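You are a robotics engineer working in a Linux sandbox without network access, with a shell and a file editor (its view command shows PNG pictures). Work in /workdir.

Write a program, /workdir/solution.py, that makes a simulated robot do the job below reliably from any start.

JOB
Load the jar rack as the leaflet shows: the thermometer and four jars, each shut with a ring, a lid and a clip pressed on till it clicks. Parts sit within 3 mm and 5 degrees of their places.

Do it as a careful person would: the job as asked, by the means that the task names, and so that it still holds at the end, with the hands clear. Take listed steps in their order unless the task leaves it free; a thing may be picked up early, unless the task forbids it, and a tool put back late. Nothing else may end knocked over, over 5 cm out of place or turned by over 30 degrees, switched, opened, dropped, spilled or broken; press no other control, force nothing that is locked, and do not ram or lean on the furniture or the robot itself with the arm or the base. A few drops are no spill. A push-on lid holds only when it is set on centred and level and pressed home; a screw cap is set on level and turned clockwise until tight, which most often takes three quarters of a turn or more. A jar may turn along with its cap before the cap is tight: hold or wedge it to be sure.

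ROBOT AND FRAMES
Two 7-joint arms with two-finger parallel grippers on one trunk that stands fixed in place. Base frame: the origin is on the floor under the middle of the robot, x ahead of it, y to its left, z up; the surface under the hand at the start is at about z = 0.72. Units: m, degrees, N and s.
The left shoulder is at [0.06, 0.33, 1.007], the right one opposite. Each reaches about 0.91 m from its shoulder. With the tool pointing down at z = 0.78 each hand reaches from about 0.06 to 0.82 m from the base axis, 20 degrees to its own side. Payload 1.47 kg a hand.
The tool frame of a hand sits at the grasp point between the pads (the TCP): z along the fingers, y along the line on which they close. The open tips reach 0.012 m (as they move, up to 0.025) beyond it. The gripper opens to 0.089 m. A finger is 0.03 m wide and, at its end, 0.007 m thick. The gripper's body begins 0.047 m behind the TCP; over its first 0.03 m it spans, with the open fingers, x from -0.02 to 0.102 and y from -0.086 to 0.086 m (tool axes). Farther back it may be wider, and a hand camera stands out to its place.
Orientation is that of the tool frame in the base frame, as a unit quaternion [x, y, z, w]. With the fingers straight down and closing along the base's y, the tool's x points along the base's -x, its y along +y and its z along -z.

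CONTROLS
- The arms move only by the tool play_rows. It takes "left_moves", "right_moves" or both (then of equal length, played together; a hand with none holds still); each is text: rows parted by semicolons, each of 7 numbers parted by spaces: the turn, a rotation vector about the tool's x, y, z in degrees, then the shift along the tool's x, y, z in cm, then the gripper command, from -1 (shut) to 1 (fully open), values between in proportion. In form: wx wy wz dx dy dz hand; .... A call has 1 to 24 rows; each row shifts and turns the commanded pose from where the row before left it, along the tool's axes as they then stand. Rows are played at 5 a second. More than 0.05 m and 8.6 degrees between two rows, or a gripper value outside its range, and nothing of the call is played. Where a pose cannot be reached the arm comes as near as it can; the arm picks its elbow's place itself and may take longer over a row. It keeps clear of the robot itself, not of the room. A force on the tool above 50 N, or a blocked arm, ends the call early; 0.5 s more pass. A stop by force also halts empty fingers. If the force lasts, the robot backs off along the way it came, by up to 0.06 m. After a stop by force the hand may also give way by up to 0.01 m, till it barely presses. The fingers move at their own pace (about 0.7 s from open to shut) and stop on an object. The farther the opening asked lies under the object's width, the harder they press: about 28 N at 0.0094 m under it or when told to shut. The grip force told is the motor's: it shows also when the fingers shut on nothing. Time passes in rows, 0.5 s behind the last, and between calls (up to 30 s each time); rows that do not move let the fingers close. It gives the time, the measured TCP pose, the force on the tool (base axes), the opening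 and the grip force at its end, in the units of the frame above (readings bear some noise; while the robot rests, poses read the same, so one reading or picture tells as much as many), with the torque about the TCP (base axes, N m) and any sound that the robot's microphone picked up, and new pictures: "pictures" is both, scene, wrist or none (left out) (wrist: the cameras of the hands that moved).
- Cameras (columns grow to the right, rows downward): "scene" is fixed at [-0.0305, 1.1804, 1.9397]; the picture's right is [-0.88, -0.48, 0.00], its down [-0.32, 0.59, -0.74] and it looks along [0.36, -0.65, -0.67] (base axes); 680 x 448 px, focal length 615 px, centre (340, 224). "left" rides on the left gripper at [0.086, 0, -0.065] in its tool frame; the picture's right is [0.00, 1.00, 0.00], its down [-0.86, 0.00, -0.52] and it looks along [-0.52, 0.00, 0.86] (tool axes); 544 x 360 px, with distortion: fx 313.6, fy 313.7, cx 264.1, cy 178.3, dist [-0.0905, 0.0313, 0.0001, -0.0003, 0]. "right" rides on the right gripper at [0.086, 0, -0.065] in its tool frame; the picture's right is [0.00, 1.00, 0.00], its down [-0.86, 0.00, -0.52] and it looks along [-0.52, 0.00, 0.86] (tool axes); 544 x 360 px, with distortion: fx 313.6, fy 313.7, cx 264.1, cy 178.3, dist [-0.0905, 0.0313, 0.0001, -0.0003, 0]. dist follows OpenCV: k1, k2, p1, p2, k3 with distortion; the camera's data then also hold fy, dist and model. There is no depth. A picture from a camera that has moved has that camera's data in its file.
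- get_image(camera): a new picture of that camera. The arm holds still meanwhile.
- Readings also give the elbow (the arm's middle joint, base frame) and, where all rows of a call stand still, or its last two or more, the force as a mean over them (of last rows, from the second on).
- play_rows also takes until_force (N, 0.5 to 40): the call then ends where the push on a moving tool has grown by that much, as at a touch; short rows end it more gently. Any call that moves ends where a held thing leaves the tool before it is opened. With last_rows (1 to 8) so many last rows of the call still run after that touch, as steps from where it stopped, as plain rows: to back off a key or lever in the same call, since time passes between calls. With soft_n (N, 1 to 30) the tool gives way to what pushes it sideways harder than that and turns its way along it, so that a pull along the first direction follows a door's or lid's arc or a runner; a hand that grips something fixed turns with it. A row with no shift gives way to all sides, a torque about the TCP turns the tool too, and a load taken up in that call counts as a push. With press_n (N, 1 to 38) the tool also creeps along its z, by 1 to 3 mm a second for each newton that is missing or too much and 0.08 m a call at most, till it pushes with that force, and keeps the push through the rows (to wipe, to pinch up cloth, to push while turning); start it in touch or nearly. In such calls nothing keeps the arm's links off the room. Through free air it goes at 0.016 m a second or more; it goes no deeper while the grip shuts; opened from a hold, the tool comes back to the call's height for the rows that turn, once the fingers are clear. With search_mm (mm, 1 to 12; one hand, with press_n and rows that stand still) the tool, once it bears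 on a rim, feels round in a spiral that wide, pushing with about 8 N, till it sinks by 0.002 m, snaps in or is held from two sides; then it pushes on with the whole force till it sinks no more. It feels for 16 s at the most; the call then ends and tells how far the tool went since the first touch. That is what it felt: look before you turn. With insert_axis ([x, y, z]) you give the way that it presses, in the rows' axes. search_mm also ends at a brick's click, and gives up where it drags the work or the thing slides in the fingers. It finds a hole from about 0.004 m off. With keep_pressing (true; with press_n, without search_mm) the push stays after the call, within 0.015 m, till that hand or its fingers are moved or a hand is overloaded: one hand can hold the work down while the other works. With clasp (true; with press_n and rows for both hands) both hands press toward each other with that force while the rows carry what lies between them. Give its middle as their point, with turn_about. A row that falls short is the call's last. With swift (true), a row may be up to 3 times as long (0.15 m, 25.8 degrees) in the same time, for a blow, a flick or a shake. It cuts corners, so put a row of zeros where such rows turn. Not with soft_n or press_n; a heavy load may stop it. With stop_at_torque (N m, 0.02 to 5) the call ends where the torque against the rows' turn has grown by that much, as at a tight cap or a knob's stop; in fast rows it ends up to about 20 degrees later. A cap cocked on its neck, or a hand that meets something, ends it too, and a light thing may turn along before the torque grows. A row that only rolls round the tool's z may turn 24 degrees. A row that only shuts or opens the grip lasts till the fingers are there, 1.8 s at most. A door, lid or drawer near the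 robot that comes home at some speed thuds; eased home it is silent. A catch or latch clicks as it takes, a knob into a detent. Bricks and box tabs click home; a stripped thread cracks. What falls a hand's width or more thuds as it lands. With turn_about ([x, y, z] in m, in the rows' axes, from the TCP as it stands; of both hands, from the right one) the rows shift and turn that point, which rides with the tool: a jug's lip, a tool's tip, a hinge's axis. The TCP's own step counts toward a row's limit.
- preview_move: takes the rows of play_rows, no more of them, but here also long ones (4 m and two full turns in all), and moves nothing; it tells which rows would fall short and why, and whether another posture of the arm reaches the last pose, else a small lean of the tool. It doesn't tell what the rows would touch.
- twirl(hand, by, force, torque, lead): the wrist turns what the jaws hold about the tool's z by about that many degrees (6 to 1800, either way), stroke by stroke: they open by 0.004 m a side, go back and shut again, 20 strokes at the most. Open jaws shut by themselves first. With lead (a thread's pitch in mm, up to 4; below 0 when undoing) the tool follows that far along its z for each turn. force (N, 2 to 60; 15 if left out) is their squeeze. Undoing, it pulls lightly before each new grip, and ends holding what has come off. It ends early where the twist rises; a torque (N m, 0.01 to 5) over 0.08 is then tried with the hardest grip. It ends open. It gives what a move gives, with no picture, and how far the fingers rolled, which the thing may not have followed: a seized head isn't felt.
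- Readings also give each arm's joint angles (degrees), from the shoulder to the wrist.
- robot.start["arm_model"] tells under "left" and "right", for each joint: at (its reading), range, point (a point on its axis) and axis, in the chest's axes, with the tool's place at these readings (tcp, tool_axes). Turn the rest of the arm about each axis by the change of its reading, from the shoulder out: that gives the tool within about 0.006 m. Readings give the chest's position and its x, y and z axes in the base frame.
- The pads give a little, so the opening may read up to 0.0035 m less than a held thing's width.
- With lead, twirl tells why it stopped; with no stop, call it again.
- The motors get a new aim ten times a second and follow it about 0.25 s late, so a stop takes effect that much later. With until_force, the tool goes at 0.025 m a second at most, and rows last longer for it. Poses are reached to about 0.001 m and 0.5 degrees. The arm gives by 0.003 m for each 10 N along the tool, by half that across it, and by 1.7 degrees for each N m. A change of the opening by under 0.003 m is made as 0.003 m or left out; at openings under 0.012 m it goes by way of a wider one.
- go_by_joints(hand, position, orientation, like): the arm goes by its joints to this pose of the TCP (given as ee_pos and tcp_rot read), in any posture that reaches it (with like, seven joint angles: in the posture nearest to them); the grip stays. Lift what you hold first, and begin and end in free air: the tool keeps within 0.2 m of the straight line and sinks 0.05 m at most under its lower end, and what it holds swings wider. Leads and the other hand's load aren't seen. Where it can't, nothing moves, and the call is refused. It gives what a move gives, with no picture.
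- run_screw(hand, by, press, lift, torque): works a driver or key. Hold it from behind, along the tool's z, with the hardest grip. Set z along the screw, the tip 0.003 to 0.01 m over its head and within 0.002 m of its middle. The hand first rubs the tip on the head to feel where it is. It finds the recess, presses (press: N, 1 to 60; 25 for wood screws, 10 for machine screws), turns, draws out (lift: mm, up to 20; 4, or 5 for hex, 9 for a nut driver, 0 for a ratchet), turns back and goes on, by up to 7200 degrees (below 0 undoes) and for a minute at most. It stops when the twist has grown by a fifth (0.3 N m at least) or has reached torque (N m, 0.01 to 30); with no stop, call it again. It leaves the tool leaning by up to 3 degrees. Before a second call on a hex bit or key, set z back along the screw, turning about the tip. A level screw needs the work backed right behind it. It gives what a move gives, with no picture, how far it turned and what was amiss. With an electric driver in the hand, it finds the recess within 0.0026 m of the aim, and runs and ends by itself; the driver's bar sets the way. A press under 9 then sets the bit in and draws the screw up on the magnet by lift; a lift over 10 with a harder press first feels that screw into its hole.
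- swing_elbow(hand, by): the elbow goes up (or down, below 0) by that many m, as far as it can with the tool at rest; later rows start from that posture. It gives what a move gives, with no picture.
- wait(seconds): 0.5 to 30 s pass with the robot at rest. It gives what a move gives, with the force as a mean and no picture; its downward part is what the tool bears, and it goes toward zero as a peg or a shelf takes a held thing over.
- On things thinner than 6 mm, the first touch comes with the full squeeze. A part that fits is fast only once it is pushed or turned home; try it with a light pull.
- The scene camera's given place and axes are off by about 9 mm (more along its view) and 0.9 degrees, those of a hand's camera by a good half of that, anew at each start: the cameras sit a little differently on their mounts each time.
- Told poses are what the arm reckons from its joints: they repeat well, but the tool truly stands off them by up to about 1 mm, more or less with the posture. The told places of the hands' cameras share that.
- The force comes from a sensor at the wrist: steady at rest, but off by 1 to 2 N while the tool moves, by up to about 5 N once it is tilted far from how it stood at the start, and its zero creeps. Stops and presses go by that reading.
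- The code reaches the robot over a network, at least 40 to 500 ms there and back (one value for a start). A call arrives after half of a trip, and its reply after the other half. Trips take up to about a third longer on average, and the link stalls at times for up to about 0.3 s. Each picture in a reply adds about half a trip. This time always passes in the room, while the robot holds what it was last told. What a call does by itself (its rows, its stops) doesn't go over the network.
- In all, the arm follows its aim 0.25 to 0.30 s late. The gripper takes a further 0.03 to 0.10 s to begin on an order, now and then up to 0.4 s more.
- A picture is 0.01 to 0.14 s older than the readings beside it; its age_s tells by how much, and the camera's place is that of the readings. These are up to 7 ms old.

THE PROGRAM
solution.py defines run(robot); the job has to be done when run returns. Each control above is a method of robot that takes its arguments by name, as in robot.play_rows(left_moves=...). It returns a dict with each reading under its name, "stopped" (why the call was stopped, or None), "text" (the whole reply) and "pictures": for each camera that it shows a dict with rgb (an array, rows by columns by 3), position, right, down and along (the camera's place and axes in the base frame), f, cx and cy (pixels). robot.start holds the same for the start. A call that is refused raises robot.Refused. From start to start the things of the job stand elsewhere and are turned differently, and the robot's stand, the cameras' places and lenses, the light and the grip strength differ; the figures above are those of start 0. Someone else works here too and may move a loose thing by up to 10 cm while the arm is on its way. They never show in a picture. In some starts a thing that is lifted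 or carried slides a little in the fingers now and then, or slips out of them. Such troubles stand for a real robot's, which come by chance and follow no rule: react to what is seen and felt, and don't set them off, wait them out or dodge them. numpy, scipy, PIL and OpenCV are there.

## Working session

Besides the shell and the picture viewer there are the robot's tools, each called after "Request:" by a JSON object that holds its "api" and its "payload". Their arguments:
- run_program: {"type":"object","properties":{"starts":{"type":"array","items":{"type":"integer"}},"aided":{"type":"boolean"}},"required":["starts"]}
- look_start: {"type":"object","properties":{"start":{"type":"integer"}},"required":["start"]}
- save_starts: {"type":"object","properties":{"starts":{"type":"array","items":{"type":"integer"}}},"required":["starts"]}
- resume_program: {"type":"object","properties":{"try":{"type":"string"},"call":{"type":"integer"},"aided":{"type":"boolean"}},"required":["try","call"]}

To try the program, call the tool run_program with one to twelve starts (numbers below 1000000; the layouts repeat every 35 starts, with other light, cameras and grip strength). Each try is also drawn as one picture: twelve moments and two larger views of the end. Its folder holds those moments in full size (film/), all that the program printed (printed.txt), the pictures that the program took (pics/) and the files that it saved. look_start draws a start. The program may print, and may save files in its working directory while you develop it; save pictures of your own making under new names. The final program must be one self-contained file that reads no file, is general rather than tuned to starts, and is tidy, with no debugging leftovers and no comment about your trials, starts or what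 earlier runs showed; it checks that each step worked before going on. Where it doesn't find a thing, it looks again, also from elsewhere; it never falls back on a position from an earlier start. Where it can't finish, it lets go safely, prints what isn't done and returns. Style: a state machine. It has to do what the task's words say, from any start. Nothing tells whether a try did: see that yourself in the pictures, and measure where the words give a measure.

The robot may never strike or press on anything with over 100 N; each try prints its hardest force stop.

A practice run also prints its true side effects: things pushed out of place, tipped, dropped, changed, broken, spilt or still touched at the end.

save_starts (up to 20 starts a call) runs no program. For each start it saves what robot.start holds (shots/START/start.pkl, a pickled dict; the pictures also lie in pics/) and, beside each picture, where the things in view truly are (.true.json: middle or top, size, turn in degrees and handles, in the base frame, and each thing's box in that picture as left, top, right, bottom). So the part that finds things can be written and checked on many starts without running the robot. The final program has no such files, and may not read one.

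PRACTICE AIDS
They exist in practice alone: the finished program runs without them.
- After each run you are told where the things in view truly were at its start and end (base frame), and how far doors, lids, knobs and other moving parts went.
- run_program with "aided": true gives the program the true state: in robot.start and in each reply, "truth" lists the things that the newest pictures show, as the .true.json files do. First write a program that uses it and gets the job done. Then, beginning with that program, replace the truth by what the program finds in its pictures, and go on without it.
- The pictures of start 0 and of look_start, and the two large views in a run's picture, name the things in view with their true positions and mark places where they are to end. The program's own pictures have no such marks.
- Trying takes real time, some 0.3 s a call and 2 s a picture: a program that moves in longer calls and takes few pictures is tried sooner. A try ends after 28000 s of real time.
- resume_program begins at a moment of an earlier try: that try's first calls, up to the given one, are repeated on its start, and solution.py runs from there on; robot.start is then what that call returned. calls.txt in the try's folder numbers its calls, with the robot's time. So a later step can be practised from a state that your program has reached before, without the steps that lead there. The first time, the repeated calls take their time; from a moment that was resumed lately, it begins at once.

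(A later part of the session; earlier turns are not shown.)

```bash
cd /workdir; wc -l src/*.py; cat src/a_base.py src/b_arm.py
```

```text
   117 src/a_base.py
   167 src/b_arm.py
   294 src/c_view.py
   166 src/d_kinds.py
   354 src/e_find.py
   332 src/f_plan.py
   620 src/g_job.py
  2050 total
"""Loads the jar rack as its leaflet shows: jars, rings, lids, clips, thermometer.

The hand cameras find the parts by fitting edge models, a height map keeps the
hands clear of everything else, and a state machine takes one part at a time to
its seat and checks it there. Units are metres, radians and newtons.
"""
from contextlib import suppress
from dataclasses import dataclass
from functools import cache, cached_property, partial
from itertools import product
from operator import attrgetter

import cv2
import numpy as np
from scipy import ndimage
from scipy.linalg import block_diag
from scipy.spatial.transform import Rotation

X, Y, Z = np.eye(3)
DEG = np.pi / 180


def dot(a, b):
    return np.einsum("...i,...i", a, b)


def unit(v):
    return v / np.maximum(np.sqrt(dot(v, v)), 1e-12)[..., None]


def ramp(value, off, on):
    return np.clip((value - off) / (on - off), 0, 1)


def turn(axis, angle):
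    """Rotation matrices about an axis; the angle may be an array."""
    vectors = np.asarray(angle, float)[..., None] * axis
    return Rotation.from_rotvec(vectors.reshape(-1, 3)).as_matrix().reshape(vectors.shape + (3,))


def rotvec(rot):
    return Rotation.from_matrix(rot.reshape(-1, 3, 3)).as_rotvec().reshape(rot.shape[:-1])


def wrapped(angle):
    return (angle + np.pi) % (2 * np.pi) - np.pi


def spin_of(rot):
    """The part of a rotation that is about z."""
    return np.arctan2(rot[..., 1, 0] - rot[..., 0, 1], rot[..., 0, 0] + rot[..., 1, 1])


def aligning(a, b):
    """The least rotation that takes direction a to direction b."""
    axis = np.cross(a, b)
    return turn(unit(axis), np.arctan2(np.linalg.norm(axis), a @ b))


def pose(rot, pos):
    """Homogeneous transforms from (stacks of) rotations and positions."""
    rot, pos = np.asarray(rot, float), np.asarray(pos, float)
    out = np.zeros(np.broadcast_shapes(rot.shape[:-2], pos.shape[:-1]) + (4, 4))
    out[..., :3, :3], out[..., :3, 3], out[..., 3, 3] = rot, pos, 1
    return out


def apply(frame, points):
    return points @ np.swapaxes(frame[..., :3, :3], -1, -2) + frame[..., None, :3, 3]


def shifted(frame, by):
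    return pose(frame[..., :3, :3], place_of(frame) + by)


def place_of(frame):
    return frame[..., :3, 3]


def tilt_of(frame):
    return np.arccos(np.clip(frame[..., 2, 2], -1, 1))


def angle_between(a, b):
    return np.linalg.norm(rotvec(a[:3, :3].T @ b[:3, :3]))


def apart(a, b):
    """Horizontal distance between points."""
    return np.linalg.norm(np.asarray(a)[..., :2] - np.asarray(b)[..., :2], axis=-1)


def grid(*axes):
    return np.stack(np.meshgrid(*axes, indexing="ij"), -1).reshape(-1, len(axes))


def around(reach, step):
    count = round(reach / step)
    return np.arange(-count, count + 1) * step


def spaced(low, high, step):
    return np.linspace(low, high, 1 + int(np.ceil((high - low) / step)))


def motion(step):
    """Transforms from rows of a shift and a rotation vector."""
    return pose(turn(step[..., 3:], 1.0), step[..., :3])


class Trouble(Exception):
    """A step did not work out; the state machine looks again and goes on."""


class OutOfReach(Trouble):
    """An arm came to the end of its reach or of a joint."""


# ---------------------------------------------------------------- the arms

FULL_GAP = 0.0889
CAMERA_MOUNT = pose(Rotation.from_matrix(np.array(
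    [[0, 1, 0], [-0.8552, 0, -0.5183], [-0.5183, 0, 0.8552]]).T).as_matrix(), [0.086, 0, -0.065])
WRIST = pose(np.eye(3), [0, 0, -0.25])
FINGERS_DOWN = np.diag([1.0, -1.0, -1.0])


def tip_depth(gap):
    """How far the finger tips reach beyond the TCP; they swing on 55 mm links."""
    return np.sqrt(0.055 ** 2 - (0.0355 - (FULL_GAP - gap) / 2) ** 2) - 0.030


def raised(swing, lean, roll=0.0):
    """Joint angles with the hand high and pointing down, and the upper arm at a small lean."""
    return np.array([swing, lean, 0, 97 * DEG - lean, 0, 83 * DEG, roll])


class Arm:
    """One arm: its kinematics, and the pose and opening that it was last told."""

    def __init__(self, robot, side):
        self.robot, self.side, self.reading = robot, side, robot.start
        model = robot.start["arm_model"][side]
        origin, chest = np.array(robot.start["chest position"]), np.array(robot.start["chest axes"])
        self.at, self.limits = np.radians(model["at"]), np.radians(model["range"])
        self.points = origin + np.array(model["point"]) @ chest
        self.axes = unit(np.array(model["axis"]) @ chest)
        self.tool = pose(Rotation.from_matrix((np.array(model["tool_axes"]) @ chest).T).as_matrix(),
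                         origin + np.array(model["tcp"]) @ chest)
        self.skews = np.cross(np.eye(3)[None], self.axes[:, None])
        self.shoulder = self.points[0]
        self.outward = np.sign(self.shoulder[1])
        self.aim = self.measured
        self.gap, self.clicks, self.trail = FULL_GAP, 0, []

    def read(self, name):
        return np.array(self.reading[f"{self.side}_{name}"])

    @property
    def measured(self):
        return pose(Rotation.from_quat(self.read("tcp_rot")).as_matrix(), self.read("ee_pos"))

    @property
    def joints(self):
        return np.radians(self.read("joint angles"))

    @property
    def wound_up(self):
        """Whether rows have let the joints drift round against each other."""
        q = self.joints
        return abs(q[2]) > 80 * DEG or abs(q[4]) > 120 * DEG or np.abs(q[:, None] - self.limits).min() < 8 * DEG

    def tool_at(self, q):
        return self.forward(q[None])[0][0]

    def forward(self, q):
        """Tool poses, joint places and joint axes for rows of joint angles."""
        change = q - self.at
        rot, shift = np.tile(np.eye(3), (len(q), 1, 1)), np.zeros((len(q), 3))
        points, axes = [], []
        for i, skew in enumerate(self.skews):
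            points.append(rot @ self.points[i] + shift)
            axes.append(rot @ self.axes[i])
            angle = change[:, i, None, None]
            rot = rot @ (np.eye(3) + np.sin(angle) * skew + (1 - np.cos(angle)) * (skew @ skew))
            shift = points[-1] - rot @ self.points[i]
        return pose(rot, shift) @ self.tool, np.stack(points, 1), np.stack(axes, 1)

    def solve(self, tools):
        """Elbow-up joint angles for tool poses, and how much each strains the arm (inf: no way)."""
        way = place_of(tools @ WRIST) - self.shoulder
        q = np.tile([0, 0.4, 0, 1.8, 0, 0.9, 0], (len(tools), 1))
        q[:, 0] = np.arctan2(way[:, 1], way[:, 0]) * self.axes[0, 2]
        now, _, axes = self.forward(q)
        q[:, 6] = spin_of(np.linalg.inv(now) @ tools) * np.sign(dot(axes[:, 6], now[:, :3, 2]))
        for pull in np.geomspace(0.05, 0.001, 18):
            now, points, axes = self.forward(q)
            error = np.c_[place_of(tools) - place_of(now),
                          0.3 * rotvec(tools[:, :3, :3] @ np.swapaxes(now[:, :3, :3], 1, 2))]
            slope = np.concatenate([np.cross(axes, place_of(now)[:, None] - points), 0.3 * axes], 2)
            rest = pull ** 2 * np.array([0, 0, 1, 0, 0.15, 0, 0])
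            normal = slope @ np.swapaxes(slope, 1, 2) + np.diag(rest + 2e-4)
            step = np.linalg.solve(normal, slope @ error[..., None] - (rest * q)[..., None])[..., 0]
            q += step * np.minimum(1, 0.5 / np.maximum(np.abs(step).max(1, keepdims=True), 1e-9))
            q[:, 3] = np.maximum(q[:, 3], 35 * DEG)
        q[:, 6] = wrapped(q[:, 6])
        room = np.minimum(q - self.limits[:, 0], self.limits[:, 1] - q).min(1)
        stretch = np.linalg.norm(points[:, 4] - self.shoulder, axis=1)
        strain = (np.clip((stretch - 0.60) / 0.03, 0, None) ** 2 + np.clip(1 - room / 0.6, 0, None) ** 2
                  + 0.5 * q[:, 2] ** 2 + 0.3 * q[:, 4] ** 2 + ramp(q[:, 5], 0.4, 0))
        good = (np.linalg.norm(error, axis=1) < 0.001) & (room > 12 * DEG) & (stretch < 0.640)
        return q, np.where(good, strain, np.inf)

    def route(self, goal):
        """Poses on the way to a goal. The wrist goes straight, and the tool turns about the vertical whichever
        way round the joints allow, so that what is upright at both ends stays upright between them.
        To and from a level tool the joints turn evenly instead, which keeps the wrist from flipping."""
        tools = self.forward(np.linspace(self.joints, self.solve(goal[None])[0][0], 30))[0]
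        if max(self.aim[2, 2], goal[2, 2]) > -0.1 and angle_between(self.aim, goal) > 45 * DEG:
            return tools
        swept = rotvec(tools[1:, :3, :3] @ np.swapaxes(tools[:-1, :3, :3], 1, 2))[:, 2].sum()
        change = goal[:3, :3] @ self.aim[:3, :3].T
        spin = swept + wrapped(spin_of(change) - swept)
        lean = rotvec(turn(Z, -spin) @ change)
        angle, distance = np.hypot(spin, np.linalg.norm(lean)), np.linalg.norm(place_of(goal - self.aim))
        share = np.linspace(0, 1, 2 + int(max(angle / (7.5 * DEG), distance / 0.03)))
        wrists = np.linspace(place_of(self.aim @ WRIST), place_of(goal @ WRIST), len(share))
        return pose(turn(Z, share * spin) @ turn(lean, share) @ self.aim[:3, :3], wrists) @ np.linalg.inv(WRIST)

    def play(self, goals=(), gap=None, step=0.04, rest=0, **options):
        """Takes the tool through the poses in straight lines. Returns why it stopped, or None.

        After a stop, the trail holds the last poses on the way, latest first.
        """
        self.gap = self.gap if gap is None else gap
        grip = np.clip(2 * self.gap / FULL_GAP - 1, -1, 1)
        path = [self.aim]
        for goal in goals:
            first = path[-1]
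            shift, twist = place_of(goal) - place_of(first), rotvec(first[:3, :3].T @ goal[:3, :3])
            count = int(np.ceil(max(np.linalg.norm(shift) / step, np.linalg.norm(twist) / (8 * DEG), 1e-6)))
            path += [pose(first[:3, :3] @ turn(twist, part), place_of(first) + part * shift)
                     for part in np.arange(1, count + 1) / count]
        path += [path[-1]] * (rest if len(goals) else max(rest, 1))
        for first in range(0, len(path) - 1, 24):
            part = path[first:first + 25]
            rows = [np.linalg.inv(a) @ b for a, b in zip(part, part[1:])]
            text = ";".join(" ".join(f"{v:.4f}" for v in [*rotvec(row[:3, :3]) / DEG, *100 * place_of(row), grip])
                            for row in rows)
            self.reading = self.robot.play_rows(**{self.side + "_moves": text}, pictures="none", **options)
            self.clicks += "snap" in self.reading["text"]
            stopped = self.reading["stopped"] or ("out of reach" in self.reading["text"] and "out of reach")
            if stopped:
                self.aim = self.measured
                reached = first + np.argmin(np.linalg.norm((part - self.aim)[:, :3] * (0.2, 0.2, 0.2, 1), axis=(1, 2)))
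                self.trail = path[:max(reached, 1)][::-1][:2]
                return stopped
            self.aim = part[-1]
        return None

    def jump(self, q, splits=2):
        """Goes to a posture by the joints; where the robot finds no way, by way of the posture halfway there."""
        tool = self.tool_at(q)
        try:
            self.reading = self.robot.go_by_joints(
                hand=self.side, position=place_of(tool).tolist(), like=np.degrees(q).tolist(),
                orientation=Rotation.from_matrix(tool[:3, :3]).as_quat().tolist())
        except self.robot.Refused as refusal:
            if not splits:
                raise Trouble(f"the {self.side} arm can't get there: {refusal}") from None
            self.jump((self.joints + q) / 2, splits - 1)
            self.jump(q, splits - 1)
        self.aim = self.measured if self.reading["stopped"] else tool
        if self.reading["stopped"]:
            raise Trouble(f"the {self.side} arm was stopped: {self.reading['stopped']}")


def tool_for_view(eye, target, heading):
    """Tool poses that put the hand camera at eye, facing target, its picture's top toward heading."""
    along = unit(target - eye)
    right = turn(Z, heading) @ -Y
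    right = unit(right - along * np.sum(right * along, -1, keepdims=True))
    return pose(np.stack([right, np.cross(along, right), along], -1), eye) @ np.linalg.inv(CAMERA_MOUNT)
```

```bash
cd /workdir; cat src/c_view.py src/d_kinds.py
```

```text
# ---------------------------------------------------------------- solids and outlines

class Block:
    """A box along its owner's axes; sizes in mm."""

    def __init__(self, x, y, z):
        self.low, self.high = np.array([x, y, z], float).T / 1000

    def slab(self, start, way, inset, axis):
        a = (self.low[axis] + inset - start[axis]) / way[axis]
        b = (self.high[axis] - inset - start[axis]) / way[axis]
        return np.minimum(a, b), np.maximum(a, b)

    def span(self, start, way, inset):
        """How far along each ray it enters and leaves the solid; rays are given as rows of x, y and z."""
        enter, leave = zip(*[self.slab(start, way, inset, axis) for axis in range(3)])
        return np.max(enter, 0), np.min(leave, 0)

    @property
    def corners(self):
        return grid(*zip(self.low, self.high))

    def skin(self, step):
        """Points all over the surface."""
        points = grid(*[spaced(low, high, step) for low, high in zip(self.low, self.high)])
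        return points[np.any((points == self.low) | (points == self.high), 1)]


class Drum(Block):
    """A cylinder along its owner's z; sizes in mm."""

    def __init__(self, radius, z, x=0, y=0):
        super().__init__((x - radius, x + radius), (y - radius, y + radius), z)
        self.radius, self.middle = radius / 1000, np.array([x, y]) / 1000

    def span(self, start, way, inset):
        x, y, square = start[0] - self.middle[0], start[1] - self.middle[1], way[0] ** 2 + way[1] ** 2
        nearest = -(x * way[0] + y * way[1]) / square
        half = ((self.radius - inset) ** 2 - (x + nearest * way[0]) ** 2 - (y + nearest * way[1]) ** 2) / square
        half = np.sign(half) * np.sqrt(np.abs(half))
        enter, leave = self.slab(start, way, inset, 2)
        return np.maximum(enter, nearest - half), np.minimum(leave, nearest + half)

    def skin(self, step):
        section = grid(spaced(0, self.radius, step), spaced(self.low[2], self.high[2], step))
        rim = (section[:, 0] == self.radius) | np.isin(section[:, 1], (self.low[2], self.high[2]))
        return np.concatenate([circle(*1000 * np.r_[ring, self.middle], count=1 + int(6.3 * ring[0] / step))[:, :3]
                               for ring in section[rim]])


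class Wall(Drum):
    """A tube's wall, as a ray meets it on its way into the hollow, or else on its way out."""

    def __init__(self, radii, z, inward):
        super().__init__(radii[1], z)
        self.hollow, self.inward = Drum(radii[0], (-9000, 9000)), inward

    def span(self, start, way, inset):
        enter, leave = super().span(start, way, inset)
        into, out = self.hollow.span(start, way, -inset)
        return (enter, np.minimum(leave, into)) if self.inward else (np.maximum(enter, out), leave)


def tube(radii, z):
    return [Wall(radii, z, inward) for inward in (True, False)]


class Slope(Block):
    """A wedge: the part of a box under the plane through its lowest front edge and its highest back edge."""

    def span(self, start, way, inset):
        enter, leave = super().span(start, way, inset)
        normal = unit(np.cross(self.high - self.low, Y))
        toward = np.tensordot(normal, way, 1)
        cut = (self.low @ normal - np.tensordot(normal, start, 1) - inset) / toward
        return np.where(toward < 0, np.maximum(enter, cut), enter), np.where(toward < 0, leave, np.minimum(leave, cut))


def first_hit(solids, points, goal, inset):
    """The share of the way from each point to the goal at which a solid is met (inf: none)."""
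    start, way = (np.moveaxis(rays, -1, 0).copy() for rays in np.broadcast_arrays(points, goal - points))
    way[np.abs(way) < 1e-9] = 1e-9
    hit = np.full(start.shape[1:], np.inf)
    for solid in solids:
        enter, leave = solid.span(start, way, inset)
        hit = np.where(np.minimum(leave, 1) > np.maximum(enter, 0), np.minimum(hit, enter), hit)
    return hit


def hidden(solids, points, eye):
    return first_hit(solids, points, eye, 0.0004) < np.inf


def circle(radius, z, x=0, y=0, count=36):
    """Edge samples as rows of a point (given in mm) and a tangent."""
    angle = (np.arange(count) + 0.5) * 2 * np.pi / count
    cos, sin, zero = np.cos(angle), np.sin(angle), 0 * angle
    return np.c_[np.c_[x + radius * cos, y + radius * sin, z + zero] / 1000, -sin, cos, zero]


def path(*corners, step=4.0):
    rows = []
    for a, b in zip(np.array(corners[:-1], float), np.array(corners[1:], float)):
        count = max(1, round(np.linalg.norm(b - a) / step))
        part = (np.arange(count)[:, None] + 0.5) / count
        rows.append(np.c_[(a + part * (b - a)) / 1000, np.tile(unit(b - a), (count, 1))])
    return np.concatenate(rows)


def rectangle(x, y, z, step=4.0):
    return path(*[(x[i], y[j], z) for i, j in ((0, 0), (1, 0), (1, 1), (0, 1), (0, 0))], step=step)


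class Shape:
    """Solids, the edges that show well, and round flanks (radius, heights) that show against the background.

    The screens are the solids as far as they hide those edges: without hollows and clear glass.
    """

    def __init__(self, solids, edges, flanks=(), screens=None):
        self.solids, self.edges = solids, np.concatenate(edges)
        self.screens = solids if screens is None else screens
        self.flanks = np.array([(side * radius, z) for radius, heights in flanks for z in heights
                                for side in (-1, 1)]).reshape(-1, 2) / 1000
        self.size = np.linalg.norm(self.edges[:, :3], axis=1).max()

    @cached_property
    def skin(self):
        return np.concatenate([solid.skin(0.005) for solid in self.solids])

    def outline(self, frames, eye):
        """Edge points and tangents in the base frame, and which of them face the eye."""
        rot = frames[..., :3, :3]
        eye = (eye - place_of(frames))[..., None, :] @ rot
        rows = np.broadcast_to(self.edges, frames.shape[:-2] + self.edges.shape)
        if len(self.flanks):
            radius, height = self.flanks.T[..., None]
            toward = unit(eye * [1, 1, 0])
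            cos = np.abs(radius) / np.maximum(apart(eye, 0 * Z)[..., None], np.abs(radius))
            points = (np.abs(radius) * cos * toward + radius * np.sqrt(1 - cos ** 2) * np.cross(Z, toward)
                      + height * Z)
            rows = np.concatenate([rows, np.concatenate([points, 0 * points + Z], -1)], -2)
        shown = ~hidden(self.screens, rows[..., :3], eye)
        return apply(frames, rows[..., :3]), rows[..., 3:] @ np.swapaxes(rot, -1, -2), shown


def finger_solids(gap, slack=0.0):
    half, tip = 500 * gap, 1000 * tip_depth(gap)
    return [Block((-15, 15), sorted((side * half, side * (half + thick + 1000 * slack))), (tip - far, tip - near))
            for side in (-1, 1) for thick, near, far in ((7, 0, 13), (13, 13, 32), (25, 32, 60))]


# ---------------------------------------------------------------- pictures

def grain_of(image, faint):
    """Edge normals as doubled angles, of length 1 on a clear edge."""
    gx, gy = (cv2.Sobel(image, -1, *order, scale=1 / 8) for order in ((1, 0), (0, 1)))
    xx, yy, xy = dot(gx, gx), dot(gy, gy), dot(gx, gy)
    return np.dstack([xx - yy, 2 * xy]) / (xx + yy + faint ** 2 + 1e-6)[..., None]


def doubled(normals):
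    return np.stack([normals[..., 0] ** 2 - normals[..., 1] ** 2, 2 * normals[..., 0] * normals[..., 1]], -1)


class Lens:
    """A hand camera, with what is learnt about it: where it truly sits, and how it renders the table's colour."""

    def __init__(self, picture):
        self.focal = np.array([picture["f"], picture["fy"]])
        self.centre = np.array([picture["cx"], picture["cy"]])
        self.dist, self.size = picture["dist"], picture["rgb"].shape[:2]
        self.mount, self.table = CAMERA_MOUNT, None


class Outlook:
    """What a hand camera has in sight at a pose of the tool and an opening of the fingers."""

    def __init__(self, lens, tool, gap):
        self.lens, self.tool, self.gap = lens, tool, gap

    @property
    def camera(self):
        return self.tool @ self.lens.mount

    @property
    def eye(self):
        return place_of(self.camera)

    def project(self, points):
        camera = self.camera
        x, y, z = np.tensordot(camera[:3, :3].T, points - place_of(camera), (1, -1))
        x, y = x / np.maximum(z, 1e-4), y / np.maximum(z, 1e-4)
        k1, k2, p1, p2, k3 = self.lens.dist
        square = np.minimum(x * x + y * y, 2)
        gain = 1 + square * (k1 + square * (k2 + square * k3)) + 2 * (p2 * x + p1 * y)
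        return np.stack([x * gain + p2 * square, y * gain + p1 * square], -1) * self.lens.focal + self.lens.centre

    @cached_property
    def free(self):
        """The pixels that the hand's own fingers leave free."""
        free = np.ones(self.lens.size, np.float32)
        for solid in finger_solids(self.gap):
            corners = solid.corners + 0.001 * np.sign(solid.corners - solid.corners.mean(0))
            pixels = np.clip(self.project(apply(self.tool, corners)), -2000, 2000)
            cv2.fillConvexPoly(free, cv2.convexHull(pixels.round().astype(np.int32)), 0)
        return free

    @staticmethod
    def sample(image, pixels):
        """The image's values at pixel places; zero outside."""
        flat = pixels.reshape(-1, 2).astype(np.float32)
        rows = np.resize(flat, (-(-len(flat) // 1024), min(len(flat), 1024), 2))
        values = cv2.remap(image, rows, None, cv2.INTER_LINEAR).reshape((-1,) + image.shape[2:])
        return values[:len(flat)].reshape(pixels.shape[:-1] + image.shape[2:])

    def inside(self, pixels):
        x, y = np.moveaxis(pixels, -1, 0)
        return (x > 3) & (y > 3) & (x < self.lens.size[1] - 4) & (y < self.lens.size[0] - 4)

    def sees(self, pixels):
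        return (self.sample(self.free, pixels) > 0.99) & self.inside(pixels)

    def normals(self, points, tangents):
        pixels = self.project(points)
        return pixels, unit(self.project(points + 1e-4 * tangents) - pixels)[..., ::-1] * [1, -1]

    def scale(self, point):
        """Pixels per metre at a point."""
        return self.lens.focal[0] / np.linalg.norm(point - self.eye)


class View(Outlook):
    """One picture of a hand camera."""

    def __init__(self, picture, lens, gap):
        axes = Rotation.from_matrix(np.c_[picture["right"], picture["down"], picture["along"]]).as_matrix()
        super().__init__(lens, pose(axes, picture["position"]) @ np.linalg.inv(CAMERA_MOUNT), gap)
        rgb = picture["rgb"].astype(np.float32)
        noise = np.median(np.abs(cv2.Laplacian(rgb[..., 1], -1)))
        self.smooth = cv2.GaussianBlur(rgb, (0, 0), np.clip(0.5 + 0.03 * noise, 0.6, 0.9))
        self.light = cv2.GaussianBlur(self.smooth.mean(-1), (0, 0), 2) + 0.3 * np.median(self.smooth)

    @cached_property
    def grain(self):
        return grain_of(self.smooth, 0.05 * self.light)

    @cached_property
    def chroma(self):
        level = np.log(self.smooth + 4)
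        return level[..., ::2] - level[..., 1:2]

    @cached_property
    def paints(self):
        """How much each pixel looks like each material, with the table's colour as the white balance."""
        red, blue = np.moveaxis(self.chroma - self.lens.table, -1, 0)
        bright = np.log((self.smooth.max(-1) + 4) / (np.median(self.smooth.max(-1)) + 4))

        def near(to_red, to_blue, spread):
            return np.exp(-(((red - to_red) ** 2 + (blue - to_blue) ** 2) / spread ** 2) ** 2)

        paints = {
            "table": near(0, -0.01, 0.10),
            "steel": near(0.14, -0.07, 0.085) * ramp(bright, 0.6, 0.3),
            "glass": np.maximum(near(0.05, -0.17, 0.09), 0.7 * ramp(self.smooth.min(-1), 205, 235)),
            "paper": near(0.16, -0.11, 0.10) * ramp(bright, -0.45, -0.1),
            "wood": ramp(blue, -0.25, -0.35) * ramp(blue, -1.2, -0.9) * ramp(red, 0.2, 0.3) * ramp(red, 0.8, 0.65),
            "rubber": ramp(red, 0.6, 0.85) * ramp(red + 1.6 * blue, 0.3, 0),
            "red": ramp(red + blue, 0, 0.08) * ramp(red, 0.18, 0.26),
            "dark": ramp(bright, 0.2, -0.6) * ramp(blue, -1.0, -0.4) * ramp(red, 0.9, 0.5)}
        return {name: (255 * paint).astype(np.uint8) for name, paint in paints.items()}

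    def paint(self, name, pixels):
        return self.sample(self.paints[name], pixels) / 255

    def edges(self, points, tangents, reach):
        """For each sample the offset in pixels to the edge next to it, its clearness, and pixels per metre."""
        pixels, normal = self.normals(points, tangents)
        steps = np.arange(-reach - 1, reach + 1.01, 0.5)
        line = pixels[:, None] + steps[:, None] * normal[:, None]
        profile = np.stack([self.sample(self.smooth, line + along * normal[:, None, ::-1] * [1, -1])
                            for along in (-1, 0, 1)])
        across = np.linalg.norm(profile.mean(0)[:, 2:] - profile.mean(0)[:, :-2], axis=-1)
        along = np.linalg.norm(profile[2] - profile[0], axis=-1)[:, 2:-2] / 2
        before, here, after = across[:, :-2], across[:, 1:-1], across[:, 2:]
        clear = np.clip(here - 1.5 * along, 0, None) * (here > before) * (here >= after)
        clear = clear ** 2 / (clear ** 2 + (0.045 * self.sample(self.light, pixels)[:, None]) ** 2 + 1e-6)
        offset = steps[2:-2] + 0.25 * (before - after) / np.minimum(before - 2 * here + after, -1e-9)
        best = np.arange(len(points)), np.argmax(clear * np.exp(-(steps[2:-2] / reach) ** 2), 1)
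        slope = np.stack([np.sum((self.project(points + 1e-4 * axis) - pixels) * normal, -1)
                          for axis in (X, Y, Z)], -1) / 1e-4
        return np.clip(offset[best], -reach, reach), clear[best], slope


# ---------------------------------------------------------------- the things of the job

TABLE = 0.72
BOARD = TABLE + 0.009
FLOORS = TABLE, BOARD
UPRIGHT = np.eye(3)[None]


def headings(step, whole=360):
    return turn(Z, np.arange(0, whole, step) * DEG)


def leaning(step, pitch, roll=0):
    return headings(step) @ turn(Y, roll * DEG) @ turn(X, pitch * DEG)


def dots(radius, z, count=6):
    return circle(radius, z, count=count)[:, :3]


def facing(points, normals):
    """Marks that only count where they are seen squarely, as under glass; a longer normal allows more slant."""
    return np.c_[points, np.broadcast_to(normals, points.shape)]


def shown_marks(marks, frames, eye):
    """Where marks are in the base frame, and how much each counts from the eye."""
    points = apply(frames, marks[:, :3])
    if marks.shape[1] == 3:
        return points, np.ones(points.shape[:-1])
    return points, ramp(dot(marks[:, 3:] @ np.swapaxes(frames[..., :3, :3], -1, -2), unit(eye - points)), 0.6, 1)


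@dataclass(eq=False)
class Kind:
    """What a kind of thing looks like: its shape, and the marks on it and beside it that have and lack its paint.

    Its rests are rows of a pitch in degrees at which it lies firm, and the floors on which it may do so.
    Its leans are orientations in which it may be propped on an edge, its stands those in which it may be set down.
    It is let go from the drop above its seat, and is home if it bears within the leeway of that.
    """
    name: str
    count: int
    shape: Shape
    paint: str
    marks: np.ndarray
    beside: np.ndarray
    rests: tuple = ()
    leans: tuple = ()
    stands: tuple = (UPRIGHT,)
    drop: float = 0.0
    leeway: float = 0.0045
    spins: bool = False
    sure: float = 0.3
    plain: float = 0.25

    def resting(self, turns, floor):
        """Poses over the origin with the lowest point on the floor."""
        return pose(turns, np.outer(floor - np.min(turns[:, 2] @ self.shape.skin.T, 1), Z))


def board(name, solids, edges):
    shape = Shape([Block((-130, 130), (-135, 135), (0, 9))] + solids,
                  [rectangle((-129.6, 129.6), (-134.8, 134.8), 9, step=14)] + edges, screens=solids[:1])
    return Kind(name, 1, shape, "wood", rectangle((-115, 115), (-120, 120), 9, step=60)[:, :3],
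                rectangle((-148, 148), (-153, 153), 0, step=75)[:, :3], sure=0.36)


def clip_edges(y):
    return [path((-30.15, y, -20), (-30.15, y, 10.8), (30.15, y, 10.8), (30.15, y, -20), step=5),
            path((-27.75, y, -15), (-27.75, y, 8.8), (27.75, y, 8.8), (27.75, y, -15), step=5),
            path((-10.6, 0.9 * y, 12), (-10.6, 0.9 * y, 21.2), (10.6, 0.9 * y, 21.2), (10.6, 0.9 * y, 12))]


CUPS = grid((-43, 43), (-43, 43))
PEDESTALS = around(94.5, 31.5)[::2]

RACK = Kind("rack", 1, Shape(
    [Drum(97, (0, 9)), Drum(11, (9, 62))] + [Drum(28.5, (9, 29), *cup) for cup in CUPS],
    [circle(97, 8.7, count=80), circle(7.6, 60, count=20)]
    + [circle(*rim, *cup, count=16) for cup in CUPS for rim in ((27, 28.5), (25.1, 25.3))],
    screens=[Drum(97, (0, 8.7)), Drum(11, (9, 60))] + [Drum(28.5, (9, 25.3), *cup) for cup in CUPS]),
    "steel", np.r_[dots(88, 9, 12), dots(40, 9)], dots(112, 0, 12), plain=0.45)
JAR_BOARD = board(
    "jar board", [Drum(16, (9, 44), 70, -90)] + [Drum(radius, (9, top), -85, y) for y in PEDESTALS
                                                   for radius, top in ((21.5, 19), (17, 23))],
    [circle(10, 44, 70, -90, 10)] + [circle(17.3, 23, -85, y, 12) for y in PEDESTALS])
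LID_BOARD = board("lid board", [Block((-94.5, 94.5), (-111, -59), (9, 40.2))],
                  [rectangle((-94, 94), (-110.7, -59.3), 39.9, step=8)])
LEAFLET = Kind("leaflet", 1, Shape(
    [Slope((-3, 152), (-212, 212), (0, 280))],
    [path((144, 210.4, 260), (0, 210.4, 2), (0, -210.4, 2), (144, -210.4, 260), (144, 210.4, 260), step=14)],
    screens=[]), "paper", grid((0.05, 0.2, 0.5, 0.85), around(0.195, 0.065)) @ [[0.144, 0, 0.26], [0, 1, 0]],
    np.r_[grid([-0.015], around(0.2, 0.04), [0]), grid((0.01, 0.03), (-0.235, 0.235), [0])], sure=0.2)

JAR_SIDE = np.r_[dots(21, -22, 9), dots(21, -6, 10), dots(21, 10, 11)]
JAR_OUTWARD = unit(JAR_SIDE * (1, 1, 0))
JAR = Kind("jar", 4, Shape(
    [Drum(24, (-40, 25)), Drum(27, (25, 30)), Drum(20, (30, 40))],
    [circle(27, 30), circle(27, 24.8), circle(16.4, 38.5), circle(16.4, 35.5),
     circle(18.5, -36, count=24), circle(22, -40, count=24)],
    flanks=[(21, range(-30, 22, 6)), (24, range(-30, 22, 12)), (27, (25.8, 27.4, 29)), (19.7, (32, 34, 36, 38))],
    screens=[Drum(21, (-36, 24.8)), Drum(27, (24.8, 30)), Drum(19, (30, 35.5)),
             *tube((16.4, 19), (35.5, 38.5)), *tube((17.6, 19.2), (35, 40.2))]),
    "red", np.r_[facing(dots(11, 37, 8), 3 * Z), facing(JAR_SIDE, JAR_OUTWARD)],
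    np.r_[facing(dots(18.5, 39, 8), 3 * Z), facing(0.021 * JAR_OUTWARD + 0.032 * Z, JAR_OUTWARD)],
    rests=((0, FLOORS), (87.3, FLOORS)), stands=(UPRIGHT, leaning(30, 87.3)), spins=True, leeway=0.011, plain=0.4)
RING = Kind("ring", 4, Shape(
    [Drum(27, (-1.5, 1.5))], [circle(26.9, 1.4), circle(27, -1.5), circle(20.7, 1.4)]),
    "rubber", dots(24, 1.5, 12), dots(12, 1.5),
    rests=((0, FLOORS + (BOARD + 0.010, BOARD + 0.070)),), leans=(leaning(60, 15),), drop=0.004, spins=True)
LID = Kind("lid", 4, Shape(
    [Drum(27, (-8, 2.6)), Drum(25, (2.6, 5)), Drum(9, (5, 7.8))],
    [circle(26.95, -8), circle(26.95, 2.6), circle(25, 5.1, count=24), circle(11, 5, count=16),
     circle(8.95, 7.7, count=16), circle(20.8, -8, count=24)]),
    "glass", np.r_[facing(np.r_[dots(19, 5, 8), dots(5, 8, 3)], 1.4 * Z), facing(dots(16, -8, 10), -1.4 * Z),
                   facing(dots(27, -4, 16), unit(dots(27, 0, 16)))],
    np.r_[facing(dots(36, -2, 8), 1.4 * Z), facing(dots(36, -2, 8), -1.4 * Z)],
    rests=((0, FLOORS), (180, FLOORS)), leans=(leaning(45, 15),), spins=True)
CLIP = Kind("clip", 4, Shape(
    [Block((-30.15, 30.15), (-6, 6), (8.8, 10.8)), Block((-10.6, 10.6), (-5.6, 5.6), (10.8, 21.2)),
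     Block((-30.15, -27.75), (-6, 6), (-21, 8.8)), Block((27.75, 30.15), (-6, 6), (-21, 8.8))],
    clip_edges(-6) + clip_edges(6) + [path((side * x, -5, z), (side * x, 5, z), step=3.3) for side in (-1, 1)
                                      for x, z in ((30.15, 10.8), (10.5, 21), (29.7, -20.8), (25.4, -16.2))]),
    "dark", grid((-0.007, 0, 0.007), (-0.002, 0.002), [0.017]),
    np.r_[grid((-0.018, 0.018), [0], [0.022]), grid([0], [0], [0.031])],
    rests=((90, FLOORS), (0, (TABLE, BOARD + 0.003))),
    leans=[leaning(10, *lean) for lean in ((73, 0), (90, -10), (90, 10), (108, 0), (122, 0), (143, 0))],
    stands=(headings(30, 180), leaning(30, 90)), leeway=0.006, plain=0.6)
THERMOMETER = Kind("thermometer", 1, Shape(
    [Drum(7, (-69, -8)), Drum(7.5, (-8, 53)), Drum(8.9, (53, 65)), Drum(6.1, (65, 69))],
    [circle(8.85, 53, count=16), circle(8.85, 64.7, count=12), circle(6.1, 69, count=16)],
    flanks=[(7, range(-64, -10, 6)), (7.5, range(-5, 50, 6)), (8.9, (55, 58, 61, 64))]),
    "red", dots(3, 61, 4), dots(16, 61), rests=((0, (BOARD,)), (89.3, FLOORS)),
    stands=(leaning(30, 89.3),), spins=True, leeway=0.011)

FURNITURE = RACK, JAR_BOARD, LID_BOARD, LEAFLET
PARTS = JAR, RING, LID, CLIP, THERMOMETER


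@dataclass(eq=False)
class Thing:
    kind: Kind
    frame: np.ndarray
    score: float = 0.0

    @property
    def place(self):
        return place_of(self.frame)

    def hides(self, points, eye):
        inverse = np.linalg.inv(self.frame)
        return hidden(self.kind.shape.solids, apply(inverse, points), apply(inverse, eye[None]))


def finger_shape(gap):
    half, tip, edges = 500 * gap, 1000 * tip_depth(gap) - 1.5, []
    for side in (-1, 1):
        pad, back = side * half, side * (half + 7.2)
        edges += [path((-11, pad, tip), (11, pad, tip), step=2),
                  path((-14.9, pad, tip - 3), (-14.9, pad, tip - 25), step=2),
                  path((15, back, tip), (15, back, tip - 10), step=1.5),
                  path((15, side * (half + 3), tip), (15, side * (half + 6), tip), step=0.75)]
    return Shape([], edges)
```

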